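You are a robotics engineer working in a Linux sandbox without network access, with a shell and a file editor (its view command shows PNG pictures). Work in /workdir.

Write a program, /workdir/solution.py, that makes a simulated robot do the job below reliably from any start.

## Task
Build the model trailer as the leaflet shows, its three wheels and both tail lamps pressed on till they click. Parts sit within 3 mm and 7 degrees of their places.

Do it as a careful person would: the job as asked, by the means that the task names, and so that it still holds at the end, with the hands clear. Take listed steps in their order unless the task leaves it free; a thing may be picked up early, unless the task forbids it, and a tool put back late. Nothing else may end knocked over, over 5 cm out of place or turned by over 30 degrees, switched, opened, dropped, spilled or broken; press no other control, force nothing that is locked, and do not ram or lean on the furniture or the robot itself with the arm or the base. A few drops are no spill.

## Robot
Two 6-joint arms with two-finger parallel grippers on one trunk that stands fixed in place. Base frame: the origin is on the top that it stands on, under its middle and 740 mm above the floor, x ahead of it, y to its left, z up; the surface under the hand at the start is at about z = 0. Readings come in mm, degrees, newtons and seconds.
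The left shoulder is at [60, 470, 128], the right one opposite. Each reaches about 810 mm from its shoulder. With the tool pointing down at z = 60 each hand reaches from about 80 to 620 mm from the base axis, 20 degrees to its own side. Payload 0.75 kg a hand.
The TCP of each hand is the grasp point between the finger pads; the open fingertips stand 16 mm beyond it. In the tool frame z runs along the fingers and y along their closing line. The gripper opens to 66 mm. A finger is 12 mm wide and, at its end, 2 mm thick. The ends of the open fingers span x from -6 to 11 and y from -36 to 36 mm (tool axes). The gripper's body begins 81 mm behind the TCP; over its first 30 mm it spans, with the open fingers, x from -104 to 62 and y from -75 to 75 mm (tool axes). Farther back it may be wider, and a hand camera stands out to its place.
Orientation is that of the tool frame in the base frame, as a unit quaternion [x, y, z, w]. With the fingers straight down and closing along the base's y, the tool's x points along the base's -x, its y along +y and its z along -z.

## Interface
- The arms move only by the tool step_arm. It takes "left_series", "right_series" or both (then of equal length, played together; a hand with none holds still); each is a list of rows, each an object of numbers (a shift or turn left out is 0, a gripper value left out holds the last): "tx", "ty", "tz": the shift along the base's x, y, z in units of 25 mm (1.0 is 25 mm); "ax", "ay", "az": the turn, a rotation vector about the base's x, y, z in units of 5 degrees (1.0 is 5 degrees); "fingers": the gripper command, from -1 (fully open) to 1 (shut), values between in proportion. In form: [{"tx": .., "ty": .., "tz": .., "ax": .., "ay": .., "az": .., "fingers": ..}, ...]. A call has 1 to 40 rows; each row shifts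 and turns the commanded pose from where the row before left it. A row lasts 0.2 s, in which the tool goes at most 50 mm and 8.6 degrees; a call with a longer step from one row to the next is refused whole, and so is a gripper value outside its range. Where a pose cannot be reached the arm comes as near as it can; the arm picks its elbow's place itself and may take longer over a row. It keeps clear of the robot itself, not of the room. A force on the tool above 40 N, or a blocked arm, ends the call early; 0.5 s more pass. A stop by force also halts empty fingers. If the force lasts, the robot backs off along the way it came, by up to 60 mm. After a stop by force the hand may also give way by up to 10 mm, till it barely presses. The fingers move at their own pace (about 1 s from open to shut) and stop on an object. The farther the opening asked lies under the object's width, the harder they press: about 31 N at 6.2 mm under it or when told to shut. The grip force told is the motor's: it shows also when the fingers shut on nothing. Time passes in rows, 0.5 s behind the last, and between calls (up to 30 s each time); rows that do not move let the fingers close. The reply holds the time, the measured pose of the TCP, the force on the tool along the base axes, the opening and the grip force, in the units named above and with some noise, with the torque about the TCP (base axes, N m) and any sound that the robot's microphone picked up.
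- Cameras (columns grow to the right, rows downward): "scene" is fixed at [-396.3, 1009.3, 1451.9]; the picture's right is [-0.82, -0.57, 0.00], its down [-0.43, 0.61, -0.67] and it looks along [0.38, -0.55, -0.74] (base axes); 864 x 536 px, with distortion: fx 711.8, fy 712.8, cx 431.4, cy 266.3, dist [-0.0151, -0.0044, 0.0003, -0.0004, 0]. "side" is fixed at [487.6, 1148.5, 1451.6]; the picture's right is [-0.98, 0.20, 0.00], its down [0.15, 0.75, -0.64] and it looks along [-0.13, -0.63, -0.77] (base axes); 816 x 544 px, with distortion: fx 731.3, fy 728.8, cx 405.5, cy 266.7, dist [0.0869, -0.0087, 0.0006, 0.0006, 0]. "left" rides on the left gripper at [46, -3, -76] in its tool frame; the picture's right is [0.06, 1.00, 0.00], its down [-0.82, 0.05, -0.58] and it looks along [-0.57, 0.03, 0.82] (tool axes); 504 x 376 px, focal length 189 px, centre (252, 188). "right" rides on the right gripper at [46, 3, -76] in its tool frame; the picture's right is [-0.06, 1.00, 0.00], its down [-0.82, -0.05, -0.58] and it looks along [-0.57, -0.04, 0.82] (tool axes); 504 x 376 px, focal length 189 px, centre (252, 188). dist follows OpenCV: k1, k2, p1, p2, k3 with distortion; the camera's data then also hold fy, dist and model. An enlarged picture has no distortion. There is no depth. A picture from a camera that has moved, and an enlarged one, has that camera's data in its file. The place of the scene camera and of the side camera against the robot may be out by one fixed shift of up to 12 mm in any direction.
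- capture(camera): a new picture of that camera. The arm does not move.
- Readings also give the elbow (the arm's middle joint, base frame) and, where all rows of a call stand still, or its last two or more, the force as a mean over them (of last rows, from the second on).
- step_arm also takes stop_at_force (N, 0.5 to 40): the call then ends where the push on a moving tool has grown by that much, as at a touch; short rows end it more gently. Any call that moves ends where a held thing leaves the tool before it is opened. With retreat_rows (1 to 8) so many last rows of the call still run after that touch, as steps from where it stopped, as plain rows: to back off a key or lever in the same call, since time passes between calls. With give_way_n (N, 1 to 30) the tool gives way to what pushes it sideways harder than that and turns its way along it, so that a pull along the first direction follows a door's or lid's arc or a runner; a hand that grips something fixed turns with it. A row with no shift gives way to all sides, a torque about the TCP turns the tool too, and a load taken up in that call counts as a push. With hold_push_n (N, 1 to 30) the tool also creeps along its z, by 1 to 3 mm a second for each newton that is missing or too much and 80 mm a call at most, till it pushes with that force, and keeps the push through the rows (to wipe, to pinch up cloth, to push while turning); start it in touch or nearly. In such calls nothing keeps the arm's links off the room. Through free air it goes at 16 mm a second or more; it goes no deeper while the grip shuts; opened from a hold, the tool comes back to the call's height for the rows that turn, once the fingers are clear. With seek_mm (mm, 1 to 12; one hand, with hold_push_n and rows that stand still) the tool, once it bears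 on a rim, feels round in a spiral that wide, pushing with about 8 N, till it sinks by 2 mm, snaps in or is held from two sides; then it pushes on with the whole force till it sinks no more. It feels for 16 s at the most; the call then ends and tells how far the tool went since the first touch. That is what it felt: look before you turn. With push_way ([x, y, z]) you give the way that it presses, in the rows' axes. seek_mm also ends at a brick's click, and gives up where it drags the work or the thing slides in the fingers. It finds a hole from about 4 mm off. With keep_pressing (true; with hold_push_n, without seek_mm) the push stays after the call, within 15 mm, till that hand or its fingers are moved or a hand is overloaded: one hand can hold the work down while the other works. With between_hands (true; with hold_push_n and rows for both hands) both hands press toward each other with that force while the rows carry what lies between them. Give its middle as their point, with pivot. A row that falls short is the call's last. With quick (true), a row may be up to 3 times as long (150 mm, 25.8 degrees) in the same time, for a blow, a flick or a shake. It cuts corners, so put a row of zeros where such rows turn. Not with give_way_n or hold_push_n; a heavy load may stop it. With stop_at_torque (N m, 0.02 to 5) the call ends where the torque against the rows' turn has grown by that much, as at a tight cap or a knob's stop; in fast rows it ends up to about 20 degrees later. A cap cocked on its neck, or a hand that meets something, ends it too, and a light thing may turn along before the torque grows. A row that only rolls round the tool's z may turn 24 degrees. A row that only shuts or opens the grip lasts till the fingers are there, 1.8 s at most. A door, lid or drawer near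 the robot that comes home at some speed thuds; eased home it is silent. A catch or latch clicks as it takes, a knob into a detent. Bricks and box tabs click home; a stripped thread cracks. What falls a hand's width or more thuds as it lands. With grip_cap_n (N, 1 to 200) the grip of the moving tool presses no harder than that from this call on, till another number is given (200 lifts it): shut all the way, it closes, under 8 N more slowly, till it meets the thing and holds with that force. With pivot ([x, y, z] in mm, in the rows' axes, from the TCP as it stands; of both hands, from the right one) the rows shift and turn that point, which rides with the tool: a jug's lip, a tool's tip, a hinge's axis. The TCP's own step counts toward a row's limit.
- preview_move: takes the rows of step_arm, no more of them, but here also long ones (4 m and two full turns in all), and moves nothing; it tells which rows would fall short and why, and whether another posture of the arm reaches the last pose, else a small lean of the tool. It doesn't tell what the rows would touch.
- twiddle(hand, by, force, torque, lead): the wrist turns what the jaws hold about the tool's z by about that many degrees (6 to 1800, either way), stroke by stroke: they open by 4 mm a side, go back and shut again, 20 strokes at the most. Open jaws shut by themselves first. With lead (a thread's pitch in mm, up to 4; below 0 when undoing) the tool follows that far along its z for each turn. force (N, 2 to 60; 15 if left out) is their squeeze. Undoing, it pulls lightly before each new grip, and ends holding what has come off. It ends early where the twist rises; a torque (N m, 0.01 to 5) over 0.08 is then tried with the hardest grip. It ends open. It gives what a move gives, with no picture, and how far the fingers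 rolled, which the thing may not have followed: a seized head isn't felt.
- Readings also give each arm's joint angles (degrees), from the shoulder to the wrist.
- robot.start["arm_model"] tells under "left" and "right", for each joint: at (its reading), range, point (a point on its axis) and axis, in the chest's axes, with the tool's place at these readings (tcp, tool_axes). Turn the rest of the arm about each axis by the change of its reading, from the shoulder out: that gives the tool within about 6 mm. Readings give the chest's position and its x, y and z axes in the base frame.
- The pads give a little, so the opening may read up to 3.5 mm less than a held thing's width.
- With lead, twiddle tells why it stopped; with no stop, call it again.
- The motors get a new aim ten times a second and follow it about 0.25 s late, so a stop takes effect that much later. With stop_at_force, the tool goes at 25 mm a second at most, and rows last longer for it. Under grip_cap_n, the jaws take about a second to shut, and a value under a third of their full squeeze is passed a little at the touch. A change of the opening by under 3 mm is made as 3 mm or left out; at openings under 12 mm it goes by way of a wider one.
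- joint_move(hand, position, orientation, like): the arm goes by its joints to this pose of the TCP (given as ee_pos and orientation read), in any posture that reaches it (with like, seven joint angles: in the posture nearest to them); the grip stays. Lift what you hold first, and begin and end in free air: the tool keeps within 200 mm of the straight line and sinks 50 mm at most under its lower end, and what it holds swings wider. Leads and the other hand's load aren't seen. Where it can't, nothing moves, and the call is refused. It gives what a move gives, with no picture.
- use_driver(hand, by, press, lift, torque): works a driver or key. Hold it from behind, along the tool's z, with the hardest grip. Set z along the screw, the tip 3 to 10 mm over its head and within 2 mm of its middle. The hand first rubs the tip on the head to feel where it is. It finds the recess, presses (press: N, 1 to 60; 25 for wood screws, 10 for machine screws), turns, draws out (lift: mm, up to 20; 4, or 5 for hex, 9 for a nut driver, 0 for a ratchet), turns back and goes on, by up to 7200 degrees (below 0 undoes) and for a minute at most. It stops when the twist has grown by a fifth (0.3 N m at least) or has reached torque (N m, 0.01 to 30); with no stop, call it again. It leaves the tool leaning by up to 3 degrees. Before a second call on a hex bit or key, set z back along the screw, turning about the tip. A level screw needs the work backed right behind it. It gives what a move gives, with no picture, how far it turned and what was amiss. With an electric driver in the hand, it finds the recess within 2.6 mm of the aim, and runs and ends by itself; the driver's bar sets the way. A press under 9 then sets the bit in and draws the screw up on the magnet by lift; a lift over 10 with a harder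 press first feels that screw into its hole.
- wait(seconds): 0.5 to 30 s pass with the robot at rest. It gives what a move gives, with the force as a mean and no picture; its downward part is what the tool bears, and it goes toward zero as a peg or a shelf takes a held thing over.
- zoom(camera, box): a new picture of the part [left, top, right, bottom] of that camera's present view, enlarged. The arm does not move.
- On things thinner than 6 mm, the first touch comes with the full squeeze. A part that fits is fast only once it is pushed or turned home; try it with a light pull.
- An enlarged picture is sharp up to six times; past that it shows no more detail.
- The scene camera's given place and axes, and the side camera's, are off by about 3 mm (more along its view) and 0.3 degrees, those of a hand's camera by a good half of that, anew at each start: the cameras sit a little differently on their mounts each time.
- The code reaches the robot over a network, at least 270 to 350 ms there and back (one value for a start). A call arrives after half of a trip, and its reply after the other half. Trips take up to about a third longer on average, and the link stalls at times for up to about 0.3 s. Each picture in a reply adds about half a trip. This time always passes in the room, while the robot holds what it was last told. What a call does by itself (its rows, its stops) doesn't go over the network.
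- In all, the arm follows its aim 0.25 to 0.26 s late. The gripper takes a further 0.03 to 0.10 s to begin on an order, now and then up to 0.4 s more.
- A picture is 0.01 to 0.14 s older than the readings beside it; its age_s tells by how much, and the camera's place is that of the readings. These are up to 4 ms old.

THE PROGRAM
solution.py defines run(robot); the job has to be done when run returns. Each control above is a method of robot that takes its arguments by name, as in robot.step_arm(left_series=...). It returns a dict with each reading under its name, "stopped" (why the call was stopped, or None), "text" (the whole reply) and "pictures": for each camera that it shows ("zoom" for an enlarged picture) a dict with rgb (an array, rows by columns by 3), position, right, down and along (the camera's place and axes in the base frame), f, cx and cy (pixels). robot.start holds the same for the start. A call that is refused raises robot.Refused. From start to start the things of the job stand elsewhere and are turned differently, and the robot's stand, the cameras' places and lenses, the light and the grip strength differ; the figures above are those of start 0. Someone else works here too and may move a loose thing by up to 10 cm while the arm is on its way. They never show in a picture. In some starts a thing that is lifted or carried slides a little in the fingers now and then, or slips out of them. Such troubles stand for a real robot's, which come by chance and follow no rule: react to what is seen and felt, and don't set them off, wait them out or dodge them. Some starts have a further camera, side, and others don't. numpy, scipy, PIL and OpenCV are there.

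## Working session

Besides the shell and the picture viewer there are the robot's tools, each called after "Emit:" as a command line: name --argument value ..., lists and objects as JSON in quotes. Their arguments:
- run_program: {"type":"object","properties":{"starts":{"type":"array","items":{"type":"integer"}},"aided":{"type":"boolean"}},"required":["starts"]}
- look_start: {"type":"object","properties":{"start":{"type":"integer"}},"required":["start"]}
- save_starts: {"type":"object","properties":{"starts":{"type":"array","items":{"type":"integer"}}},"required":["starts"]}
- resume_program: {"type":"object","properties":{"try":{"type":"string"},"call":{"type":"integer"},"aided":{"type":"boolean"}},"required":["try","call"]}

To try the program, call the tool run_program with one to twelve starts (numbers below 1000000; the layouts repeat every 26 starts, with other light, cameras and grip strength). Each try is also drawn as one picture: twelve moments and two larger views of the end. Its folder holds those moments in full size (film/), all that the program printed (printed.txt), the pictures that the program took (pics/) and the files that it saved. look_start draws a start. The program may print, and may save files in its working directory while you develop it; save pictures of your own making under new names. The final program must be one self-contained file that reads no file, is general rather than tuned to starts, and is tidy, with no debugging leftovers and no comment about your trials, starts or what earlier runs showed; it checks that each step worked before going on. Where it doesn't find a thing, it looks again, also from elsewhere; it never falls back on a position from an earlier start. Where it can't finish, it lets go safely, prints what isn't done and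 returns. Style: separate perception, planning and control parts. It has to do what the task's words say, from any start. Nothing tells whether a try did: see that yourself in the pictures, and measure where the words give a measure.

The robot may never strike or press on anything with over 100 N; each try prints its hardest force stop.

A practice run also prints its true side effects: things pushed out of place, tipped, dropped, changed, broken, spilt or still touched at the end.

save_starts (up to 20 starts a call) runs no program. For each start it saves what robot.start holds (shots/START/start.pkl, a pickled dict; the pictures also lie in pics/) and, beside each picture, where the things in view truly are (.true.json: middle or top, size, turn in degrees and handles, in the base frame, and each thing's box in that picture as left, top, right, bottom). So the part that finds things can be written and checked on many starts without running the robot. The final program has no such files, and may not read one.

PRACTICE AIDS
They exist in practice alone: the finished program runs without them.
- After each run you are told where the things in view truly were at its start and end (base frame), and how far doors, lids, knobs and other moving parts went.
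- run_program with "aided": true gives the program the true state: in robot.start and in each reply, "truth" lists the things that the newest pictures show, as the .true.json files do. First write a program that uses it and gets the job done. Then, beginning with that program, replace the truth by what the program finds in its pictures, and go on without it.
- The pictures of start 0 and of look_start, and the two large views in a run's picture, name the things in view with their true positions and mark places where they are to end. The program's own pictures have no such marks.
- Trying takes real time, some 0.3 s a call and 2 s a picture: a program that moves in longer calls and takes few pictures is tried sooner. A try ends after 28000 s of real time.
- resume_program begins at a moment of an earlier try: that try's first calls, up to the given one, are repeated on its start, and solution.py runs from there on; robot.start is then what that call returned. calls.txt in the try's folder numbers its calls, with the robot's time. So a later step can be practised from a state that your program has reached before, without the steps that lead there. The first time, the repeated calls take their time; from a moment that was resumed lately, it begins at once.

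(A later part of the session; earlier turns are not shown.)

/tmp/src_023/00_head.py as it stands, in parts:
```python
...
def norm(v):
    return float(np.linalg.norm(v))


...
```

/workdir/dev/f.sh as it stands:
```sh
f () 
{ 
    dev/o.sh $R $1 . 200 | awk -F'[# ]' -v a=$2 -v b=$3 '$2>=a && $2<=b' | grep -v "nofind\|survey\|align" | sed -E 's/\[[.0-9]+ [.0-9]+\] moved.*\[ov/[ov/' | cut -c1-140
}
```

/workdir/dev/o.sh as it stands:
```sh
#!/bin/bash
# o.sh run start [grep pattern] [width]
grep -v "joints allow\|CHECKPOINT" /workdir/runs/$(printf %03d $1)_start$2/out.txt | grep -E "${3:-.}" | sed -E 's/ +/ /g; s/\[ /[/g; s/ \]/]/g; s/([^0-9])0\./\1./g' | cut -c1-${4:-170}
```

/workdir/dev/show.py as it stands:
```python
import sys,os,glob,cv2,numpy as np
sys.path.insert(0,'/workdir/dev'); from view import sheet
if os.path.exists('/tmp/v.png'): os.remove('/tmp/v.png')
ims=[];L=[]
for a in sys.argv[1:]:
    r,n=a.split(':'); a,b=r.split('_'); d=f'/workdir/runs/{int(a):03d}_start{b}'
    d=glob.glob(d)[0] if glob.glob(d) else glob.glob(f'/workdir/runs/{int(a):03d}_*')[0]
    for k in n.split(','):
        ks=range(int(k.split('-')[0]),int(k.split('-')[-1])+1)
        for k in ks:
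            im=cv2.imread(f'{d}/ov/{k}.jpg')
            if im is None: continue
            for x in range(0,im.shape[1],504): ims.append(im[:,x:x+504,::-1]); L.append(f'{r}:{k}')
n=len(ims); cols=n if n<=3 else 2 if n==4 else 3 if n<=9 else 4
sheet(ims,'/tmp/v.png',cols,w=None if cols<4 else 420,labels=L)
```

Emit:
run_program --starts '[67,87,90,91,86,81,68,69,70,71,80,83]'

```text
start 67: the program ran to its end; ended at 3515 s after 1728 calls; force stops 0; side effects: none; picture: runs/027_start67/film.png
truly, at the start (base frame, mm): trailer chassis middle [255.0, -53.0, 46.0], turned 9.0 degrees; trailer mudguard middle [250.0, 372.0, 15.0], turned -90.0 degrees; long side board middle [320.0, 350.0, 22.0], turned -90.0 degrees; short end board middle [320.0, 224.0, 22.0], turned -90.0 degrees; jerry can middle [187.0, -229.0, 26.0], turned -93.0 degrees; trailer mudguard middle [112.0, 316.0, 13.0], turned 133.0 degrees; long side board middle [380.0, 350.0, 22.0], turned -90.0 degrees; short end board middle [380.0, 224.0, 22.0], turned -90.0 degrees; jerry can middle [184.0, -278.0, 26.0], turned -93.0 degrees; model gas bottle middle [181.0, -330.0, 25.0], turned -93.0 degrees; model tool chest middle [250.0, -262.0, 18.0], turned -93.0 degrees; roof rack middle [356.0, -338.0, 21.0], turned -93.0 degrees; roof tent case middle [243.0, -382.0, 16.0], turned -93.0 degrees; trailer wheel middle [186.0, 393.0, 32.0], turned -90.0 degrees; trailer wheel middle [186.0, 308.0, 32.0], turned -90.0 degrees; trailer wheel middle [186.0, 223.0, 32.0], turned -90.0 degrees
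truly, at the end (base frame, mm): trailer chassis middle [304.0, 23.0, 46.0], turned -180.0 degrees; trailer mudguard middle [239.0, 87.0, 53.0], turned 0.0 degrees; long side board middle [247.0, 66.0, 62.0], turned 0.0 degrees; short end board middle [322.0, 22.0, 62.0], turned -90.0 degrees; jerry can middle [346.0, 53.0, 66.0], turned 0.0 degrees; trailer mudguard middle [239.0, -41.0, 53.0], turned 0.0 degrees; long side board middle [248.0, -20.0, 62.0], turned 0.0 degrees; short end board middle [172.0, 22.0, 62.0], turned -90.0 degrees; jerry can middle [346.0, -7.0, 66.0], turned -179.0 degrees; model gas bottle middle [346.0, 23.0, 65.0], turned -137.0 degrees; model tool chest middle [247.0, 22.0, 58.0], turned 0.0 degrees; roof rack middle [247.0, 22.0, 85.0], turned 0.0 degrees; roof tent case middle [246.0, 22.0, 96.0], turned -180.0 degrees; trailer wheel middle [391.0, 23.0, 51.0], turned 2.0 degrees; trailer wheel middle [239.0, -36.0, 27.0], turned 0.0 degrees; trailer wheel middle [239.0, 81.0, 27.0], turned -180.0 degrees
Giving up: no tool chest was found.
Not done: tool chest, right side board.

start 87: the program ran to its end; ended at 3987 s after 1812 calls; force stops 0; side effects: none; picture: runs/027_start87/film.png
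truly, at the start (base frame, mm): trailer chassis middle [316.0, -42.0, 46.0], turned 89.0 degrees; trailer mudguard middle [350.0, 322.0, 15.0], turned -90.0 degrees; long side board middle [420.0, 300.0, 22.0], turned -90.0 degrees; short end board middle [420.0, 174.0, 22.0], turned -90.0 degrees; jerry can middle [191.0, -305.0, 20.0], turned -87.0 degrees; trailer mudguard middle [350.0, 198.0, 15.0], turned -90.0 degrees; long side board middle [480.0, 300.0, 22.0], turned -90.0 degrees; short end board middle [480.0, 174.0, 22.0], turned -90.0 degrees; jerry can middle [221.0, -264.0, 20.0], turned 30.0 degrees; model gas bottle middle [191.0, -379.0, 19.0], turned -59.0 degrees; model tool chest middle [361.0, -325.0, 18.0], turned -90.0 degrees; roof rack middle [472.0, -394.0, 21.0], turned -90.0 degrees; roof tent case middle [362.0, -445.0, 16.0], turned -90.0 degrees; trailer wheel middle [285.0, 343.0, 32.0], turned -90.0 degrees; trailer wheel middle [285.0, 258.0, 32.0], turned -90.0 degrees; trailer wheel middle [285.0, 173.0, 32.0], turned -90.0 degrees
truly, at the end (base frame, mm): trailer chassis middle [304.0, 31.0, 46.0], turned -179.0 degrees; trailer mudguard middle [240.0, -35.0, 53.0], turned 1.0 degrees; long side board middle [246.0, 73.0, 62.0], turned 1.0 degrees; short end board middle [322.0, 31.0, 62.0], turned -89.0 degrees; jerry can middle [346.0, 0.0, 66.0], turned -179.0 degrees; trailer mudguard middle [238.0, 94.0, 53.0], turned 1.0 degrees; long side board middle [247.0, -13.0, 62.0], turned 1.0 degrees; short end board middle [172.0, 29.0, 62.0], turned -89.0 degrees; jerry can middle [345.0, 62.0, 66.0], turned 1.0 degrees; model gas bottle middle [346.0, 32.0, 65.0], turned 136.0 degrees; model tool chest middle [247.0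, 30.0, 58.0], turned 1.0 degrees; roof rack middle [246.0, 29.0, 85.0], turned 1.0 degrees; roof tent case middle [246.0, 29.0, 96.0], turned -179.0 degrees; trailer wheel middle [238.0, 88.0, 27.0], turned -179.0 degrees; trailer wheel middle [391.0, 32.0, 51.0], turned -48.0 degrees; trailer wheel middle [240.0, -30.0, 27.0], turned 1.0 degrees
Giving up: no tool chest was found.
Not done: tool chest, right side board, rear end board.

start 90: the program ran to its end; ended at 3384 s after 1691 calls; force stops 0; side effects: none; picture: runs/027_start90/film.png
truly, at the start (base frame, mm): trailer chassis middle [341.0, -18.0, 46.0], turned 172.0 degrees; trailer mudguard middle [350.0, 322.0, 15.0], turned -90.0 degrees; long side board middle [420.0, 300.0, 22.0], turned -90.0 degrees; short end board middle [420.0, 174.0, 22.0], turned -90.0 degrees; jerry can middle [291.0, -276.0, 26.0], turned -89.0 degrees; trailer mudguard middle [191.0, 167.0, 12.0], turned 163.0 degrees; long side board middle [480.0, 300.0, 22.0], turned -90.0 degrees; short end board middle [480.0, 174.0, 22.0], turned -90.0 degrees; jerry can middle [191.0, -302.0, 20.0], turned -172.0 degrees; model gas bottle middle [292.0, -378.0, 25.0], turned -89.0 degrees; model tool chest middle [356.0, -305.0, 18.0], turned -89.0 degrees; roof rack middle [467.0, -374.0, 21.0], turned -89.0 degrees; roof tent case middle [358.0, -425.0, 16.0], turned -89.0 degrees; trailer wheel middle [285.0, 343.0, 32.0], turned -90.0 degrees; trailer wheel middle [285.0, 258.0, 32.0], turned -90.0 degrees; trailer wheel middle [285.0, 173.0, 32.0], turned -90.0 degrees
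truly, at the end (base frame, mm): trailer chassis middle [294.0, 16.0, 46.0], turned 179.0 degrees; trailer mudguard middle [229.0, -47.0, 53.0], turned -1.0 degrees; long side board middle [237.0, 60.0, 62.0], turned -1.0 degrees; short end board middle [312.0, 15.0, 62.0], turned -91.0 degrees; jerry can middle [336.0, 45.0, 66.0], turned -1.0 degrees; trailer mudguard middle [230.0, 81.0, 53.0], turned 179.0 degrees; long side board middle [236.0, -26.0, 62.0], turned -1.0 degrees; short end board middle [162.0, 18.0, 62.0], turned -91.0 degrees; jerry can middle [336.0, -15.0, 66.0], turned 180.0 degrees; model gas bottle middle [336.0, 15.0, 65.0], turned -28.0 degrees; model tool chest middle [237.0, 16.0, 58.0], turned -1.0 degrees; roof rack middle [237.0, 16.0, 85.0], turned -1.0 degrees; roof tent case middle [236.0, 15.0, 96.0], turned 179.0 degrees; trailer wheel middle [230.0, 75.0, 27.0], turned 179.0 degrees; trailer wheel middle [381.0, 14.0, 51.0], turned -50.0 degrees; trailer wheel middle [228.0, -42.0, 27.0], turned -1.0 degrees
Giving up: no tool chest was found.
Not done: tool chest, right side board.

start 91: the program ran to its end; ended at 3345 s after 1729 calls; force stops 0; side effects: none; picture: runs/027_start91/film.png
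truly, at the start (base frame, mm): trailer chassis middle [264.0, -43.0, 46.0], turned 27.0 degrees; trailer mudguard middle [350.0, 322.0, 15.0], turned -90.0 degrees; long side board middle [420.0, 300.0, 22.0], turned -90.0 degrees; short end board middle [420.0, 174.0, 22.0], turned -90.0 degrees; jerry can middle [276.0, -260.0, 26.0], turned 160.0 degrees; trailer mudguard middle [350.0, 198.0, 15.0], turned -90.0 degrees; long side board middle [480.0, 300.0, 22.0], turned -90.0 degrees; short end board middle [480.0, 174.0, 22.0], turned -90.0 degrees; jerry can middle [197.0, -265.0, 20.0], turned -28.0 degrees; model gas bottle middle [272.0, -384.0, 25.0], turned -86.0 degrees; model tool chest middle [331.0, -308.0, 18.0], turned -86.0 degrees; roof rack middle [446.0, -370.0, 21.0], turned -86.0 degrees; roof tent case middle [340.0, -427.0, 16.0], turned -86.0 degrees; trailer wheel middle [285.0, 343.0, 32.0], turned -90.0 degrees; trailer wheel middle [285.0, 258.0, 32.0], turned -90.0 degrees; trailer wheel middle [285.0, 173.0, 32.0], turned -90.0 degrees
truly, at the end (base frame, mm): trailer chassis middle [301.0, 21.0, 46.0], turned -179.0 degrees; trailer mudguard middle [237.0, -44.0, 53.0], turned 1.0 degrees; long side board middle [244.0, 64.0, 62.0], turned 1.0 degrees; short end board middle [320.0, 21.0, 62.0], turned -89.0 degrees; jerry can middle [343.0, 52.0, 66.0], turned -179.0 degrees; trailer mudguard middle [236.0, 84.0, 53.0], turned 1.0 degrees; long side board middle [245.0, -22.0, 62.0], turned 1.0 degrees; short end board middle [169.0, 20.0, 62.0], turned -89.0 degrees; jerry can middle [344.0, -9.0, 66.0], turned 1.0 degrees; model gas bottle middle [343.0, 21.0, 65.0], turned -39.0 degrees; model tool chest middle [244.0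, 20.0, 58.0], turned 1.0 degrees; roof rack middle [244.0, 20.0, 85.0], turned 1.0 degrees; roof tent case middle [244.0, 19.0, 96.0], turned -179.0 degrees; trailer wheel middle [236.0, 79.0, 27.0], turned -179.0 degrees; trailer wheel middle [388.0, 22.0, 51.0], turned -48.0 degrees; trailer wheel middle [237.0, -39.0, 27.0], turned 1.0 degrees
Giving up: no tool chest was found.
Not done: tool chest, right side board.

start 86: the program ran to its end; ended at 3452 s after 1728 calls; force stops 0; side effects: none; picture: runs/027_start86/film.png
truly, at the start (base frame, mm): trailer chassis middle [243.0, -38.0, 46.0], turned 168.0 degrees; trailer mudguard middle [250.0, 322.0, 15.0], turned -90.0 degrees; long side board middle [320.0, 300.0, 22.0], turned -90.0 degrees; short end board middle [320.0, 174.0, 22.0], turned -90.0 degrees; jerry can middle [128.0, -268.0, 7.0], turned 31.0 degrees; trailer mudguard middle [112.0, 224.0, 13.0], turned 36.0 degrees; long side board middle [380.0, 300.0, 22.0], turned -90.0 degrees; short end board middle [380.0, 174.0, 22.0], turned -90.0 degrees; jerry can middle [105.0, -326.0, 20.0], turned 177.0 degrees; model gas bottle middle [190.0, -384.0, 25.0], turned -89.0 degrees; model tool chest middle [254.0, -311.0, 18.0], turned -89.0 degrees; roof rack middle [365.0, -379.0, 21.0], turned -89.0 degrees; roof tent case middle [256.0, -431.0, 16.0], turned -89.0 degrees; trailer wheel middle [185.0, 343.0, 32.0], turned -90.0 degrees; trailer wheel middle [185.0, 258.0, 32.0], turned -90.0 degrees; trailer wheel middle [185.0, 173.0, 32.0], turned -90.0 degrees
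truly, at the end (base frame, mm): trailer chassis middle [307.0, 19.0, 46.0], turned -180.0 degrees; trailer mudguard middle [242.0, 83.0, 53.0], turned 0.0 degrees; long side board middle [250.0, 62.0, 62.0], turned 0.0 degrees; short end board middle [325.0, 19.0, 62.0], turned -90.0 degrees; jerry can middle [349.0, -11.0, 66.0], turned 0.0 degrees; trailer mudguard middle [243.0, -46.0, 53.0], turned -180.0 degrees; long side board middle [250.0, -24.0, 62.0], turned 0.0 degrees; short end board middle [175.0, 18.0, 62.0], turned -90.0 degrees; jerry can middle [349.0, 49.0, 66.0], turned 0.0 degrees; model gas bottle middle [349.0, 19.0, 65.0], turned -179.0 degrees; model tool chest middle [251.0, 18.0, 58.0], turned 0.0 degrees; roof rack middle [250.0, 18.0, 85.0], turned 0.0 degrees; roof tent case middle [251.0, 18.0, 96.0], turned -180.0 degrees; trailer wheel middle [394.0, 19.0, 51.0], turned 130.0 degrees; trailer wheel middle [242.0, -40.0, 27.0], turned 0.0 degrees; trailer wheel middle [242.0, 78.0, 27.0], turned -180.0 degrees
Giving up: no tool chest was found.
Not done: tool chest, right side board.

start 81: the program ran to its end; ended at 3441 s after 1699 calls; force stops 0; side effects: none; picture: runs/027_start81/film.png
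truly, at the start (base frame, mm): trailer chassis middle [347.0, -32.0, 46.0], turned 33.0 degrees; trailer mudguard middle [350.0, 322.0, 15.0], turned -90.0 degrees; long side board middle [420.0, 300.0, 22.0], turned -90.0 degrees; short end board middle [420.0, 174.0, 22.0], turned -90.0 degrees; jerry can middle [266.0, -283.0, 26.0], turned -91.0 degrees; trailer mudguard middle [205.0, 283.0, 13.0], turned -156.0 degrees; long side board middle [480.0, 300.0, 22.0], turned -90.0 degrees; short end board middle [480.0, 174.0, 22.0], turned -90.0 degrees; jerry can middle [199.0, -277.0, 7.0], turned 100.0 degrees; model gas bottle middle [195.0, -307.0, 19.0], turned 84.0 degrees; model tool chest middle [330.0, -314.0, 18.0], turned -91.0 degrees; roof rack middle [439.0, -386.0, 21.0], turned -91.0 degrees; roof tent case middle [329.0, -434.0, 16.0], turned -91.0 degrees; trailer wheel middle [286.0, 343.0, 32.0], turned -90.0 degrees; trailer wheel middle [286.0, 258.0, 32.0], turned -90.0 degrees; trailer wheel middle [286.0, 173.0, 32.0], turned -90.0 degrees
truly, at the end (base frame, mm): trailer chassis middle [304.0, 11.0, 46.0], turned -178.0 degrees; trailer mudguard middle [238.0, 73.0, 53.0], turned 2.0 degrees; long side board middle [246.0, 53.0, 62.0], turned 2.0 degrees; short end board middle [322.0, 12.0, 62.0], turned -88.0 degrees; jerry can middle [345.0, 43.0, 66.0], turned 2.0 degrees; trailer mudguard middle [242.0, -55.0, 53.0], turned -178.0 degrees; long side board middle [248.0, -33.0, 62.0], turned 2.0 degrees; short end board middle [173.0, 7.0, 62.0], turned -88.0 degrees; jerry can middle [347.0, -18.0, 66.0], turned 1.0 degrees; model gas bottle middle [347.0, 12.0, 65.0], turned 87.0 degrees; model tool chest middle [247.0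, 9.0, 58.0], turned 2.0 degrees; roof rack middle [247.0, 9.0, 85.0], turned 2.0 degrees; roof tent case middle [247.0, 8.0, 96.0], turned -178.0 degrees; trailer wheel middle [237.0, 68.0, 27.0], turned -178.0 degrees; trailer wheel middle [391.0, 14.0, 51.0], turned -48.0 degrees; trailer wheel middle [241.0, -50.0, 27.0], turned 2.0 degrees
Giving up: no tool chest was found.
Not done: tool chest, right side board.

start 68: the program ran to its end; ended at 3227 s after 1646 calls; force stops 0; side effects: none; picture: runs/027_start68/film.png
truly, at the start (base frame, mm): trailer chassis middle [303.0, 35.0, 46.0], turned -162.0 degrees; trailer mudguard middle [300.0, 372.0, 15.0], turned -90.0 degrees; long side board middle [370.0, 350.0, 22.0], turned -90.0 degrees; short end board middle [370.0, 224.0, 22.0], turned -90.0 degrees; jerry can middle [219.0, -205.0, 26.0], turned -21.0 degrees; trailer mudguard middle [300.0, 248.0, 15.0], turned -90.0 degrees; long side board middle [430.0, 350.0, 22.0], turned -90.0 degrees; short end board middle [430.0, 224.0, 22.0], turned -90.0 degrees; jerry can middle [149.0, -285.0, 20.0], turned -180.0 degrees; model gas bottle middle [220.0, -332.0, 25.0], turned -90.0 degrees; model tool chest middle [285.0, -260.0, 18.0], turned -90.0 degrees; roof rack middle [395.0, -330.0, 21.0], turned -90.0 degrees; roof tent case middle [285.0, -380.0, 16.0], turned -90.0 degrees; trailer wheel middle [236.0, 393.0, 32.0], turned -90.0 degrees; trailer wheel middle [236.0, 308.0, 32.0], turned -90.0 degrees; trailer wheel middle [236.0, 223.0, 32.0], turned -90.0 degrees
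truly, at the end (base frame, mm): trailer chassis middle [299.0, 27.0, 46.0], turned 180.0 degrees; trailer mudguard middle [235.0, -37.0, 53.0], turned 0.0 degrees; long side board middle [243.0, 70.0, 62.0], turned 0.0 degrees; short end board middle [317.0, 27.0, 62.0], turned -90.0 degrees; jerry can middle [341.0, 58.0, 66.0], turned 1.0 degrees; trailer mudguard middle [234.0, 91.0, 53.0], turned 0.0 degrees; long side board middle [242.0, -15.0, 62.0], turned 0.0 degrees; short end board middle [167.0, 27.0, 62.0], turned -90.0 degrees; jerry can middle [341.0, -3.0, 66.0], turned -180.0 degrees; model gas bottle middle [341.0, 27.0, 65.0], turned -75.0 degrees; model tool chest middle [242.0, 27.0, 58.0], turned 0.0 degrees; roof rack middle [242.0, 27.0, 85.0], turned 0.0 degrees; roof tent case middle [241.0, 26.0, 96.0], turned 180.0 degrees; trailer wheel middle [386.0, 27.0, 51.0], turned -4.0 degrees; trailer wheel middle [234.0, -32.0, 27.0], turned 0.0 degrees; trailer wheel middle [234.0, 86.0, 27.0], turned 180.0 degrees
Giving up: no tool chest was found.
Not done: tool chest, right side board.

start 69: the program ran to its end; ended at 3220 s after 1678 calls; force stops 0; side effects: none; picture: runs/027_start69/film.png
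truly, at the start (base frame, mm): trailer chassis middle [231.0, 31.0, 46.0], turned -27.0 degrees; trailer mudguard middle [350.0, 372.0, 15.0], turned -90.0 degrees; long side board middle [420.0, 350.0, 22.0], turned -90.0 degrees; short end board middle [420.0, 224.0, 22.0], turned -90.0 degrees; jerry can middle [270.0, -230.0, 26.0], turned -90.0 degrees; trailer mudguard middle [225.0, 295.0, 13.0], turned -80.0 degrees; long side board middle [480.0, 350.0, 22.0], turned -90.0 degrees; short end board middle [480.0, 224.0, 22.0], turned -90.0 degrees; jerry can middle [193.0, -261.0, 20.0], turned 8.0 degrees; model gas bottle middle [270.0, -332.0, 25.0], turned -90.0 degrees; model tool chest middle [335.0, -260.0, 18.0], turned -90.0 degrees; roof rack middle [445.0, -330.0, 21.0], turned -90.0 degrees; roof tent case middle [335.0, -380.0, 16.0], turned -90.0 degrees; trailer wheel middle [285.0, 393.0, 32.0], turned -90.0 degrees; trailer wheel middle [285.0, 308.0, 32.0], turned -90.0 degrees; trailer wheel middle [285.0, 223.0, 32.0], turned -90.0 degrees
truly, at the end (base frame, mm): trailer chassis middle [302.0, 16.0, 46.0], turned 180.0 degrees; trailer mudguard middle [238.0, 81.0, 53.0], turned 0.0 degrees; long side board middle [245.0, 60.0, 62.0], turned 0.0 degrees; short end board middle [320.0, 16.0, 62.0], turned -90.0 degrees; jerry can middle [344.0, -15.0, 66.0], turned 180.0 degrees; trailer mudguard middle [237.0, -48.0, 53.0], turned 0.0 degrees; long side board middle [245.0, -27.0, 62.0], turned 0.0 degrees; short end board middle [170.0, 16.0, 62.0], turned -90.0 degrees; jerry can middle [344.0, 46.0, 66.0], turned 0.0 degrees; model gas bottle middle [344.0, 16.0, 65.0], turned -60.0 degrees; model tool chest middle [246.0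, 17.0, 58.0], turned 0.0 degrees; roof rack middle [245.0, 16.0, 85.0], turned 0.0 degrees; roof tent case middle [245.0, 15.0, 96.0], turned 180.0 degrees; trailer wheel middle [237.0, 75.0, 27.0], turned 180.0 degrees; trailer wheel middle [389.0, 16.0, 51.0], turned -30.0 degrees; trailer wheel middle [237.0, -43.0, 27.0], turned 0.0 degrees
Giving up: no tool chest was found.
Not done: tool chest, right side board.

start 70: the program ran to its end; ended at 3468 s after 1746 calls; force stops 0; side effects: none; picture: runs/027_start70/film.png
truly, at the start (base frame, mm): trailer chassis middle [251.0, -2.0, 46.0], turned -32.0 degrees; trailer mudguard middle [300.0, 372.0, 15.0], turned -90.0 degrees; long side board middle [370.0, 350.0, 22.0], turned -90.0 degrees; short end board middle [370.0, 224.0, 22.0], turned -90.0 degrees; jerry can middle [246.0, -216.0, 26.0], turned -96.0 degrees; trailer mudguard middle [300.0, 248.0, 15.0], turned -90.0 degrees; long side board middle [430.0, 350.0, 22.0], turned -90.0 degrees; short end board middle [430.0, 224.0, 22.0], turned -90.0 degrees; jerry can middle [241.0, -266.0, 26.0], turned -96.0 degrees; model gas bottle middle [235.0, -318.0, 25.0], turned -96.0 degrees; model tool chest middle [308.0, -253.0, 18.0], turned -96.0 degrees; roof rack middle [410.0, -334.0, 21.0], turned -96.0 degrees; roof tent case middle [295.0, -372.0, 16.0], turned -96.0 degrees; trailer wheel middle [236.0, 393.0, 32.0], turned -90.0 degrees; trailer wheel middle [236.0, 308.0, 32.0], turned -90.0 degrees; trailer wheel middle [236.0, 223.0, 32.0], turned -90.0 degrees
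truly, at the end (base frame, mm): trailer chassis middle [302.0, 25.0, 46.0], turned -180.0 degrees; trailer mudguard middle [238.0, -39.0, 53.0], turned 0.0 degrees; long side board middle [245.0, 68.0, 62.0], turned 0.0 degrees; short end board middle [321.0, 24.0, 62.0], turned -90.0 degrees; jerry can middle [344.0, -6.0, 66.0], turned -179.0 degrees; trailer mudguard middle [237.0, 88.0, 53.0], turned 0.0 degrees; long side board middle [245.0, -19.0, 62.0], turned 1.0 degrees; short end board middle [171.0, 23.0, 62.0], turned -90.0 degrees; jerry can middle [344.0, 55.0, 66.0], turned 1.0 degrees; model gas bottle middle [344.0, 24.0, 65.0], turned -65.0 degrees; model tool chest middle [246.0, 24.0, 58.0], turned 1.0 degrees; roof rack middle [245.0, 24.0, 85.0], turned 0.0 degrees; roof tent case middle [245.0, 24.0, 96.0], turned -179.0 degrees; trailer wheel middle [389.0, 25.0, 51.0], turned 114.0 degrees; trailer wheel middle [238.0, -35.0, 27.0], turned 0.0 degrees; trailer wheel middle [237.0, 83.0, 27.0], turned -180.0 degrees
Giving up: no tool chest was found.
Not done: tool chest, right side board.

start 71: the program ran to its end; ended at 1671 s after 1045 calls; force stops 0; side effects: none; picture: runs/027_start71/film.png
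truly, at the start (base frame, mm): trailer chassis middle [310.0, -1.0, 46.0], turned -124.0 degrees; trailer mudguard middle [300.0, 372.0, 15.0], turned -90.0 degrees; long side board middle [370.0, 350.0, 22.0], turned -90.0 degrees; short end board middle [370.0, 224.0, 22.0], turned -90.0 degrees; jerry can middle [267.0, -210.0, 26.0], turned 141.0 degrees; trailer mudguard middle [300.0, 248.0, 15.0], turned -90.0 degrees; long side board middle [430.0, 350.0, 22.0], turned -90.0 degrees; short end board middle [430.0, 224.0, 22.0], turned -90.0 degrees; jerry can middle [224.0, -287.0, 26.0], turned -86.0 degrees; model gas bottle middle [150.0, -238.0, 19.0], turned -136.0 degrees; model tool chest middle [287.0, -262.0, 18.0], turned -86.0 degrees; roof rack middle [402.0, -324.0, 21.0], turned -86.0 degrees; roof tent case middle [295.0, -382.0, 16.0], turned -86.0 degrees; trailer wheel middle [236.0, 393.0, 32.0], turned -90.0 degrees; trailer wheel middle [236.0, 308.0, 32.0], turned -90.0 degrees; trailer wheel middle [236.0, 223.0, 32.0], turned -90.0 degrees
truly, at the end (base frame, mm): trailer chassis middle [301.0, 24.0, 46.0], turned 180.0 degrees; trailer mudguard middle [236.0, -40.0, 53.0], turned 0.0 degrees; long side board middle [243.0, 67.0, 62.0], turned 0.0 degrees; short end board middle [319.0, 24.0, 62.0], turned -90.0 degrees; jerry can middle [343.0, 54.0, 66.0], turned -180.0 degrees; trailer mudguard middle [236.0, 88.0, 53.0], turned 0.0 degrees; long side board middle [243.0, -18.0, 62.0], turned 0.0 degrees; short end board middle [169.0, 24.0, 62.0], turned -90.0 degrees; jerry can middle [342.0, -6.0, 66.0], turned -179.0 degrees; model gas bottle middle [343.0, 24.0, 65.0], turned -137.0 degrees; model tool chest middle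 [244.0, 24.0, 58.0], turned 0.0 degrees; roof rack middle [244.0, 24.0, 85.0], turned 0.0 degrees; roof tent case middle [244.0, 23.0, 96.0], turned -180.0 degrees; trailer wheel middle [388.0, 24.0, 51.0], turned 115.0 degrees; trailer wheel middle [235.0, -35.0, 27.0], turned 0.0 degrees; trailer wheel middle [236.0, 83.0, 27.0], turned 180.0 degrees
The trailer is built.

start 80: the program ran to its end; ended at 3277 s after 1669 calls; force stops 0; side effects: none; picture: runs/027_start80/film.png
truly, at the start (base frame, mm): trailer chassis middle [312.0, -24.0, 46.0], turned 87.0 degrees; trailer mudguard middle [300.0, 372.0, 15.0], turned -90.0 degrees; long side board middle [370.0, 350.0, 22.0], turned -90.0 degrees; short end board middle [370.0, 224.0, 22.0], turned -90.0 degrees; jerry can middle [234.0, -231.0, 26.0], turned -95.0 degrees; trailer mudguard middle [300.0, 248.0, 15.0], turned -90.0 degrees; long side board middle [430.0, 350.0, 22.0], turned -90.0 degrees; short end board middle [430.0, 224.0, 22.0], turned -90.0 degrees; jerry can middle [143.0, -239.0, 20.0], turned 151.0 degrees; model gas bottle middle [226.0, -333.0, 25.0], turned -95.0 degrees; model tool chest middle [297.0, -266.0, 18.0], turned -95.0 degrees; roof rack middle [400.0, -346.0, 21.0], turned -95.0 degrees; roof tent case middle [286.0, -386.0, 16.0], turned -95.0 degrees; trailer wheel middle [235.0, 393.0, 32.0], turned -90.0 degrees; trailer wheel middle [235.0, 308.0, 32.0], turned -90.0 degrees; trailer wheel middle [235.0, 223.0, 32.0], turned -90.0 degrees
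truly, at the end (base frame, mm): trailer chassis middle [297.0, 26.0, 46.0], turned 180.0 degrees; trailer mudguard middle [232.0, -38.0, 53.0], turned 0.0 degrees; long side board middle [240.0, 69.0, 62.0], turned 0.0 degrees; short end board middle [315.0, 26.0, 62.0], turned -90.0 degrees; jerry can middle [339.0, 56.0, 66.0], turned 1.0 degrees; trailer mudguard middle [232.0, 90.0, 53.0], turned 0.0 degrees; long side board middle [240.0, -17.0, 62.0], turned 0.0 degrees; short end board middle [165.0, 27.0, 62.0], turned -90.0 degrees; jerry can middle [338.0, -5.0, 66.0], turned 0.0 degrees; model gas bottle middle [338.0, 25.0, 65.0], turned -63.0 degrees; model tool chest middle [240.0, 26.0, 58.0], turned 0.0 degrees; roof rack middle [239.0, 27.0, 85.0], turned 0.0 degrees; roof tent case middle [240.0, 27.0, 96.0], turned 180.0 degrees; trailer wheel middle [384.0, 25.0, 51.0], turned -5.0 degrees; trailer wheel middle [231.0, -33.0, 27.0], turned 0.0 degrees; trailer wheel middle [232.0, 85.0, 27.0], turned 180.0 degrees
Giving up: no tool chest was found.
Not done: tool chest, right side board.

start 83: the program ran to its end; ended at 3426 s after 1709 calls; force stops 2, the hardest at 44 N; side effects: none; picture: runs/027_start83/film.png
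truly, at the start (base frame, mm): trailer chassis middle [243.0, 23.0, 46.0], turned 22.0 degrees; trailer mudguard middle [300.0, 372.0, 15.0], turned -90.0 degrees; long side board middle [370.0, 350.0, 22.0], turned -90.0 degrees; short end board middle [370.0, 224.0, 22.0], turned -90.0 degrees; jerry can middle [142.0, -215.0, 20.0], turned -74.0 degrees; trailer mudguard middle [150.0, 263.0, 12.0], turned -10.0 degrees; long side board middle [430.0, 350.0, 22.0], turned -90.0 degrees; short end board middle [430.0, 224.0, 22.0], turned -90.0 degrees; jerry can middle [230.0, -271.0, 26.0], turned -93.0 degrees; model gas bottle middle [227.0, -323.0, 25.0], turned -93.0 degrees; model tool chest middle [296.0, -255.0, 18.0], turned -93.0 degrees; roof rack middle [402.0, -331.0, 21.0], turned -93.0 degrees; roof tent case middle [289.0, -375.0, 16.0], turned -93.0 degrees; trailer wheel middle [235.0, 393.0, 32.0], turned -90.0 degrees; trailer wheel middle [235.0, 308.0, 32.0], turned -90.0 degrees; trailer wheel middle [235.0, 223.0, 32.0], turned -90.0 degrees
truly, at the end (base frame, mm): trailer chassis middle [299.0, 23.0, 46.0], turned 179.0 degrees; trailer mudguard middle [235.0, 88.0, 53.0], turned 0.0 degrees; long side board middle [242.0, 67.0, 62.0], turned -1.0 degrees; short end board middle [317.0, 23.0, 62.0], turned -91.0 degrees; jerry can middle [341.0, 53.0, 66.0], turned -1.0 degrees; trailer mudguard middle [233.0, -40.0, 53.0], turned -1.0 degrees; long side board middle [241.0, -19.0, 62.0], turned -1.0 degrees; short end board middle [167.0, 25.0, 62.0], turned -91.0 degrees; jerry can middle [341.0, -8.0, 66.0], turned 180.0 degrees; model gas bottle middle [341.0, 22.0, 65.0], turned -63.0 degrees; model tool chest middle [242.0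, 23.0, 58.0], turned -1.0 degrees; roof rack middle [242.0, 23.0, 85.0], turned -1.0 degrees; roof tent case middle [241.0, 23.0, 96.0], turned 179.0 degrees; trailer wheel middle [386.0, 22.0, 51.0], turned 128.0 degrees; trailer wheel middle [233.0, -35.0, 27.0], turned -1.0 degrees; trailer wheel middle [235.0, 83.0, 27.0], turned 179.0 degrees
Giving up: no tool chest was found.
Not done: tool chest, right side board.
```

```bash
cd /workdir; cat > /tmp/t33.py <<'E'
import glob,re,collections,numpy as np,sys
D=collections.defaultdict(list)
for f in sorted(glob.glob(f'/workdir/runs/{sys.argv[1]}_*/out.txt')):
    end=False
    for l in open(f):
        if 'DONE tent' in l: end=True
        m=re.search(r's review (.*?) (-?[\d.]+) (\d+) \[(.*)\]',l)
        if m: D[end,m[1]].append([float(m[2]),int(m[3]),np.linalg.norm(np.array(m[4].split(),float)[:3])])
for k,v in D.items():
    v=np.array(v); print(k,len(v),'support',np.percentile(v[:,0],[0,50,100]).round(2),'count',np.percentile(v[:,1],[0,50,100]),'off',v[:,2].max().round(1))
E
python /tmp/t33.py 027; for s in 67 87 90 91 86 81 68 69 70 71 80 83; do echo == $s; dev/o.sh 27 $s "TROUBLE|DONE.*False|missing.*:|Traceback" 130 | grep -v "tool chest"; done; dev/o.sh 27 87 "inspect|reviewed" 130 | tail -5
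```

```text
(False, 'left wheel') 16 support [1.09 1.13 1.21] count [65.  76.5 84. ] off 0.4
(False, 'right wheel') 16 support [1.17 1.19 1.24] count [43.  71.5 76. ] off 0.5
(False, 'left mudguard') 16 support [0.56 0.82 0.83] count [291.  536.5 543. ] off 0.6
(False, 'right mudguard') 16 support [0.61 0.83 0.84] count [258.  539.5 548. ] off 0.6
(False, 'left tail lamp') 15 support [0.89 0.91 0.94] count [121. 131. 132.] off 0.2
(False, 'right tail lamp') 15 support [0.85 0.89 0.91] count [111. 123. 131.] off 0.3
(False, 'tool chest') 14 support [0.89 0.9  0.9 ] count [269. 274. 276.] off 0.6
(False, 'left jerry can') 14 support [0.99 1.04 1.06] count [136. 136. 137.] off 0.8
(False, 'right jerry can') 14 support [0.89 0.94 1.01] count [136. 137. 138.] off 0.8
(False, 'gas bottle') 14 support [1.06 1.11 1.14] count [89. 90. 91.] off 0.6
(False, 'spare wheel') 13 support [1.05 1.1  1.13] count [295. 297. 299.] off 0.5
(True, 'left wheel') 12 support [1.14 1.18 1.21] count [63. 71. 77.] off 0.6
(True, 'right wheel') 12 support [1.22 1.23 1.23] count [50. 56. 63.] off 0.7
(True, 'left mudguard') 12 support [0.78 0.87 0.9 ] count [251.  270.5 274. ] off 1.1
(True, 'right mudguard') 12 support [0.79 0.83 0.87] count [244. 250. 263.] off 1.0
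(True, 'left tail lamp') 12 support [0.89 0.9  0.94] count [85. 94. 98.] off 0.5
(True, 'right tail lamp') 12 support [0.86 0.9  0.95] count [87.  90.5 97. ] off 0.5
(True, 'tool chest') 12 support [0.28 0.38 0.48] count [50.  58.5 61. ] off 1.2
(True, 'left jerry can') 12 support [0.84 0.92 0.94] count [110. 111. 113.] off 0.8
(True, 'right jerry can') 12 support [0.88 0.9  0.97] count [110. 112. 114.] off 0.9
(True, 'gas bottle') 12 support [1.   1.05 1.07] count [57. 59. 61.] off 0.4
(True, 'spare wheel') 12 support [1.04 1.09 1.14] count [295. 297. 298.] off 0.5
(True, 'left side board') 12 support [0.   0.   0.49] count [ 0.  0. 69.] off 0.4
(True, 'right side board') 12 support [0.29 0.36 0.61] count [69.  70.5 73. ] off 3.9
(True, 'front end board') 12 support [0.   0.04 0.2 ] count [ 0.  13.5 30. ] off 4.5
(True, 'rear end board') 12 support [0.02 0.06 0.09] count [15. 17. 31.] off 0.4
(True, 'roof rack') 12 support [0.93 0.96 0.99] count [1206. 1232. 1234.] off 0.6
(True, 'tent case') 12 support [0.87 0.9  0.91] count [444. 448. 484.] off 1.3
(False, 'left side board') 1 support [0.68 0.68 0.68] count [463. 463. 463.] off 0.6
(False, 'right side board') 1 support [0.76 0.76 0.76] count [467. 467. 467.] off 0.2
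== 67
== 87
== 90
== 91
#288 532s TROUBLE the mudguard is not where it was seen
== 86
#627 1058s TROUBLE the robot stopped: out of reach
== 81
== 68
== 69
== 70
#783 1350s TROUBLE the left side board sits askew
== 71
== 80
== 83
#396 721s TROUBLE the robot stopped: stopped in row 4 (right hand): the force on the tool passed its limit at 40 N (the readings a
#425 770s TROUBLE the robot stopped: stopped in row 2 (right hand): the force on the tool passed its limit at 44 N (the readings a
#999 1640s inspect tent case .89 off [.43 -.1 .2 .21 .32 -.1] .89 [.43 -.07 .19 .34 .35 -.11] [.87 .88] [ov234]
#1007 1648s reviewed [ov237]
#1011 1648s inspect tool chest .30 off [-.03 -.07 .63 .01 .02 -.05] .33 [-1.23 1.51 -1.13 1.23 1.88 -1.46] [.85 .87] [ov238]
#1015 1648s inspect right side board .40 off [. -.03 -.07 . .07 .05] .60 [-.07 1.58 1.73 .32 -1.25 1.24] [.79 .77] [ov239]
#1019 1648s inspect rear end board .08 off [. .12 -.47 -. -. -.] .13 [-.26 -6.7 .19 -3.72 .41 -.02] [.76 .78] [ov240]
```

```bash
cd /workdir; R=27; . dev/f.sh; f 83 375 445; dev/o.sh 27 86 "^#62[67] .*TEXT" 330; f 86 612 640; f 70 760 800
```

```text
#375 686s refit tail lamp .89 [-1.54 -.92 .23 -.01 .01 .35] bottom .22 [ov104]
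#378 691s refit tail lamp .93 [-.19 -.27 -1.18 -. .01 -.19] bottom -.96 [ov105]
#380 696s gripped 17.30 18 miss [.92 .16 .22] [-.18 1.08 .54]
#381 699s hold 11.11
#385 708s track left .92 587 [.23 .48 .21 .09 -.02 -.04] [ov106]
#389 708s gauge .89 off [-.6 .58 50.21 .56 -.01 -.41] inhand [-.42 -.11 -1.4 .26 -.08 -.09] [ov107]
#389 708s hold -.33
#394 716s gauge .92 off [-.29 -.28 26.85 -.46 1.14 .15] inhand [-.01 -.03 -.11 .2 -.2 -.11] [ov108]
#395 720s TEXT stopped in row 4 (right hand): the force on the tool passed its limit at 40 N (the readings are from after the stop); the com
#396 721s TROUBLE the robot stopped: stopped in row 4 (right hand): the force on the tool passed its limit at 40 N (the readings are from af
#404 739s track left .92 630 [.43 . -.36 -.03 .02 .15] [ov109]
#405 743s hold -.38
#405 743s hold -.38
#409 754s track left .92 588 [.17 .24 .31 .01 -.08 -.02] [ov110]
#413 754s gauge .94 off [-3.32 1.16 50.04 .2 .02 -.26] inhand [.03 -.01 -.02 .13 .05 .05] [ov111]
#413 754s hold -.43
#418 761s gauge .94 off [-1.26 .28 27.58 -.75 .73 .19] inhand [.02 -.04 .01 .09 .27 -.05] [ov112]
#423 765s gauge .94 off [-1.32 .22 27.52 -.87 .87 .09] inhand [-.03 -. .06 .02 -.06 .04] [ov113]
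#424 769s TEXT stopped in row 2 (right hand): the force on the tool passed its limit at 44 N (the readings are from after the stop); the com
#425 770s TROUBLE the robot stopped: stopped in row 2 (right hand): the force on the tool passed its limit at 44 N (the readings are from af
#433 788s track left .92 630 [.1 -.3 -.06 -.1 -.01 -.11] [ov114]
#434 792s hold -.17
#439 806s === plan tail lamp right tail lamp right 37.29 18 [-.26 . -.97] [85. 26. 87. -18. 69. 87.]
#441 817s refit tail lamp .90 [1.78 .07 .27 -.01 . -.08] bottom .27 [ov115]
#444 821s refit tail lamp .99 [-.64 -.8 .67 .02 -.01 -.03] bottom .94 [ov116]
#626 1057s TEXT None right hand out of reach, approached as far as the arm can: row 10 (row 10: the arm would meet the robot's body; short by 3.0 mm and .0 degrees)
#619 1024s inspect gas bottle 1.13 off [.48 .03 .07 .02 .15 -.] 1.13 [.53 .03 .08 .02 .06 .] [.87 .89] [ov148]
#619 1024s === plan jerry can None right 26.19 29 [-.87 . -.5] [26. 21. 127. 70. 65. -143.]
#622 1049s refit jerry can .81 [-1.08 -1.61 -.88 7.18 -.3 -.86] bottom .32 [ov149]
#625 1053s refit jerry can .83 [-.06 .14 .47 -.01 -.02 -.17] bottom .78 [ov150]
#626 1057s TEXT None right hand out of reach, approached as far as the arm can: row 10 (row 10: the arm would meet the robot's body; short b
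#627 1058s TROUBLE the robot stopped: out of reach
#639 1087s track left .88 526 [-.17 .28 .05 .02 .01 -.06] [ov151]
#640 1091s === plan jerry can None right 38.69 29 [-.99 . .13] [52. 14. 115. 10. 50. 78.]
#763 1322s gauge .88 off [-.67 .31 32.89 -.18 .25 .04] inhand [-.03 .11 .09 -.27 -. -.02] [ov178]
#768 1331s gauge .86 off [.48 -.39 26.32 -.76 -.37 .02] inhand [.11 -.05 -.18 .13 .02 -.03] [ov179]
#768 1331s ENTER left side board 0 sunk 5.68 [.2 -.39 -.05]
#770 1339s push 2 [.1 -2. 7.9] 2.90
#774 1339s gauge .70 off [.2 -.26 .19 -.2 -.1 .08] inhand [-.19 . -.19 -.1 .01 -.09] [ov180]
#783 1350s inspect left side board .76 off [.18 -.38 .13 .17 -.1 .16] .86 [.37 -2.84 .25 -4.23 -.01 .02] [.93 .92] [ov181]
#783 1350s TROUBLE the left side board sits askew
#794 1374s track left .81 477 [.09 -.45 -.39 .04 .01 .05] [ov182]
#795 1378s === plan long board left side board left 35.93 4 [. . -1.] [-64. 21. 90. -1. 70. -68.]
#797 1383s refit long board .87 [-.17 -3.47 .23 -4.24 .01 -.09] bottom 47.48 [ov183]
#800 1387s refit long board .96 [.03 .06 -.13 -.01 .01 .05] bottom 47.34 [ov184]
```

```bash
cd /workdir; python dev/show.py 27_83:108 27_70:181,183,184; grep -h " hold " runs/02[2367]_*/out.txt | awk '$4<3' | awk '{print $4}' | sort -n | tr '\n' ' '; echo; grep -l " hold -0\.[0-6]" runs/02[12367]_*/out.txt;  R=27; . dev/f.sh; f 70 800 850 | grep -v gauge
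```

```text
-100.00 -100.00 -100.00 -1.48 -1.48 -1.37 -1.34 -1.34 -1.34 -0.43 -0.38 -0.38 -0.38 -0.38 -0.35 -0.33 -0.21 -0.21 -0.20 -0.19 -0.18 -0.17 -0.16 -0.16 -0.15 -0.14 
runs/022_start35/out.txt
runs/023_start44/out.txt
runs/023_start61/out.txt
runs/026_start110/out.txt
runs/027_start80/out.txt
runs/027_start83/out.txt
#800 1387s refit long board .96 [.03 .06 -.13 -.01 .01 .05] bottom 47.34 [ov184]
#803 1394s gripped 2.90 4 miss [.6 -1.22 .12] [-.07 -.3 1.01]
#804 1396s hold 15.07
#808 1404s track right .91 474 [.73 .05 -.08 .02 -. -.22] [ov185]
#812 1404s hold 14.82
#832 1427s ENTER left side board 0 sunk 6.63 [-.17 -.06 .04]
#834 1434s push 2 [1.3 -1.5 7.2] 2.90
#847 1446s inspect left side board .78 off [.2 -.55 .13 -.03 -.1 .18] .86 [.52 -2.91 .29 -4.36 .04 -.02] [.92 .91] [ov192]
#847 1446s === plan long board right side board left 38.08 4 [. . -1.] [-68. 37. 63. -1. 81. -72.]
#850 1459s refit long board .85 [2.11 .28 -.33 -.02 -.06 .1] bottom 6.28 [ov193]
```

View /tmp/v.png

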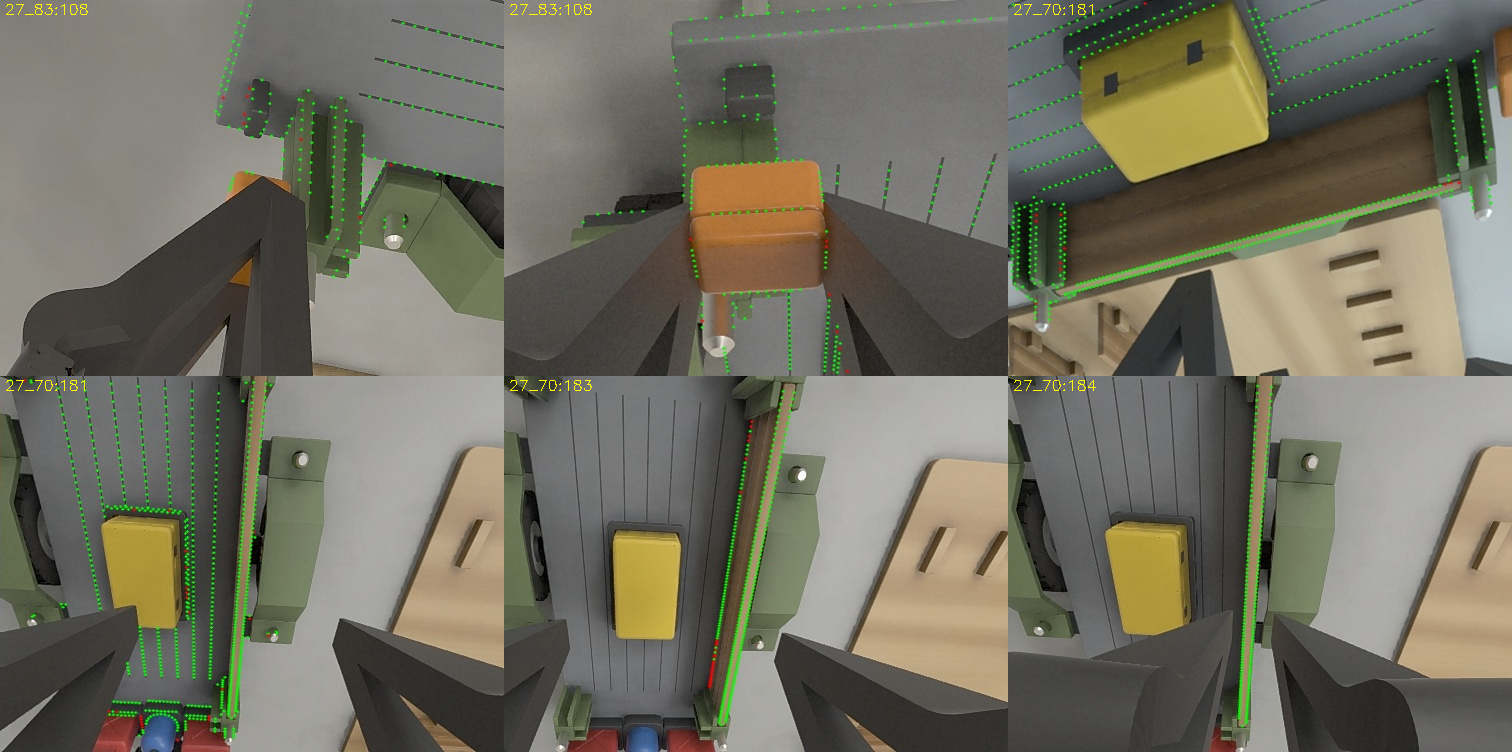

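```bash
cd /workdir; cat > /tmp/t34.py <<'E'
import glob,re,collections,numpy as np,sys
D=collections.defaultdict(list); G=[]
for f in sorted(glob.glob(f'/workdir/runs/02[237]_*/out.txt')):
    for l in open(f):
        if 'DONE tent' in l: break
        m=re.search(r's inspect (.*?) (-?[\d.]+) off \[(.*?)\] ([\d.]+) \[(.*?)\]',l)
        if m:
            D[m[1].replace('left ','').replace('right ','')].append([float(m[2]),float(m[4])-float(m[2])])
            if float(m[4])-float(m[2])>0.08 and 'wheel' not in m[1] or float(m[2])<0.6: print(f[14:26],re.sub(' +',' ',l[:150]))
        m=re.search(r'align .* gap (-?[\d.]+) error ([\d.]+)',l)
        if m: G.append((float(m[1]),float(m[2])))
for k,v in D.items():
    v=np.array(v); print(k,len(v),'support',np.percentile(v[:,0],[0,5,50]).round(2),'lead',np.percentile(v[:,1],[50,95,100]).round(2))
G=np.array(G); print(np.sort(G[:,0])[-14:],np.sort(G[:,0])[:5],np.sort(G[:,1])[-10:],len(G))
E
python /tmp/t34.py
```

```text
022_start26/ #441 638s inspect left tail lamp 0.85 off [ 0.07 0.03 0.07 0.03 -0.2 0. ] 0.95 [ 0.19 0.08 0.05 0.32 -1.26 -0.09] [0.89 0.94] [ov119]

023_start34/ #868 1476s inspect right side board 0.84 off [ 0.23 0.25 0.07 0.43 0.14 -0.16] 0.93 [-0.05 0.25 0.03 0.55 0.02 -0.01] [0.93 0.9 ] [ov195]

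023_start39/ #229 419s inspect right wheel 0.38 off [-0.28 0.6 1.57 -0.08 -0.01 -0. ] 1.05 [-0.11 0.1 0.4 -0.12 -0.02 -0. ] [0.95 0.9 ] [ov83]

027_start67/ #280 548s inspect left wheel 0.38 off [-0.14 -0.25 2.98 0.11 -0.06 0. ] 1.03 [-0.07 -0. 0.32 0.08 0.07 0. ] [0.94 0.91] [ov97]

027_start70/ #783 1350s inspect left side board 0.76 off [ 0.18 -0.38 0.13 0.17 -0.1 0.16] 0.86 [ 0.37 -2.84 0.25 -4.23 -0.01 0.02] [0.93 0.92] [ov181]

wheel 132 support [0.38 0.8  1.04] lead [0.   0.25 0.67]
mudguard 66 support [0.78 0.8  0.91] lead [0.   0.01 0.01]
tail lamp 63 support [0.84 0.87 0.94] lead [0.   0.02 0.1 ]
tool chest 32 support [0.86 0.87 0.92] lead [0.   0.01 0.01]
jerry can 64 support [0.96 0.98 1.02] lead [0.   0.01 0.02]
gas bottle 32 support [0.98 1.04 1.09] lead [0.   0.01 0.05]
spare wheel 32 support [1.01 1.01 1.07] lead [0.   0.01 0.01]
side board 66 support [0.72 0.73 0.8 ] lead [0.02 0.08 0.1 ]
front end board 32 support [0.74 0.75 0.84] lead [0.   0.01 0.03]
rear end board 32 support [0.68 0.7  0.86] lead [0.01 0.01 0.02]
roof rack 31 support [0.86 0.88 0.94] lead [0.   0.   0.01]
tent case 31 support [0.8  0.82 0.88] lead [0.   0.01 0.01]
[ 5.16  5.2   5.38  5.45  5.5   5.64  6.19  6.31  6.43  6.55  6.87 18.35
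 19.02 19.08] [-2.94 -2.62 -2.35 -2.26 -2.02] [3.56 3.59 3.68 3.78 3.93 3.98 4.03 4.43 4.49 5.05] 1397
```

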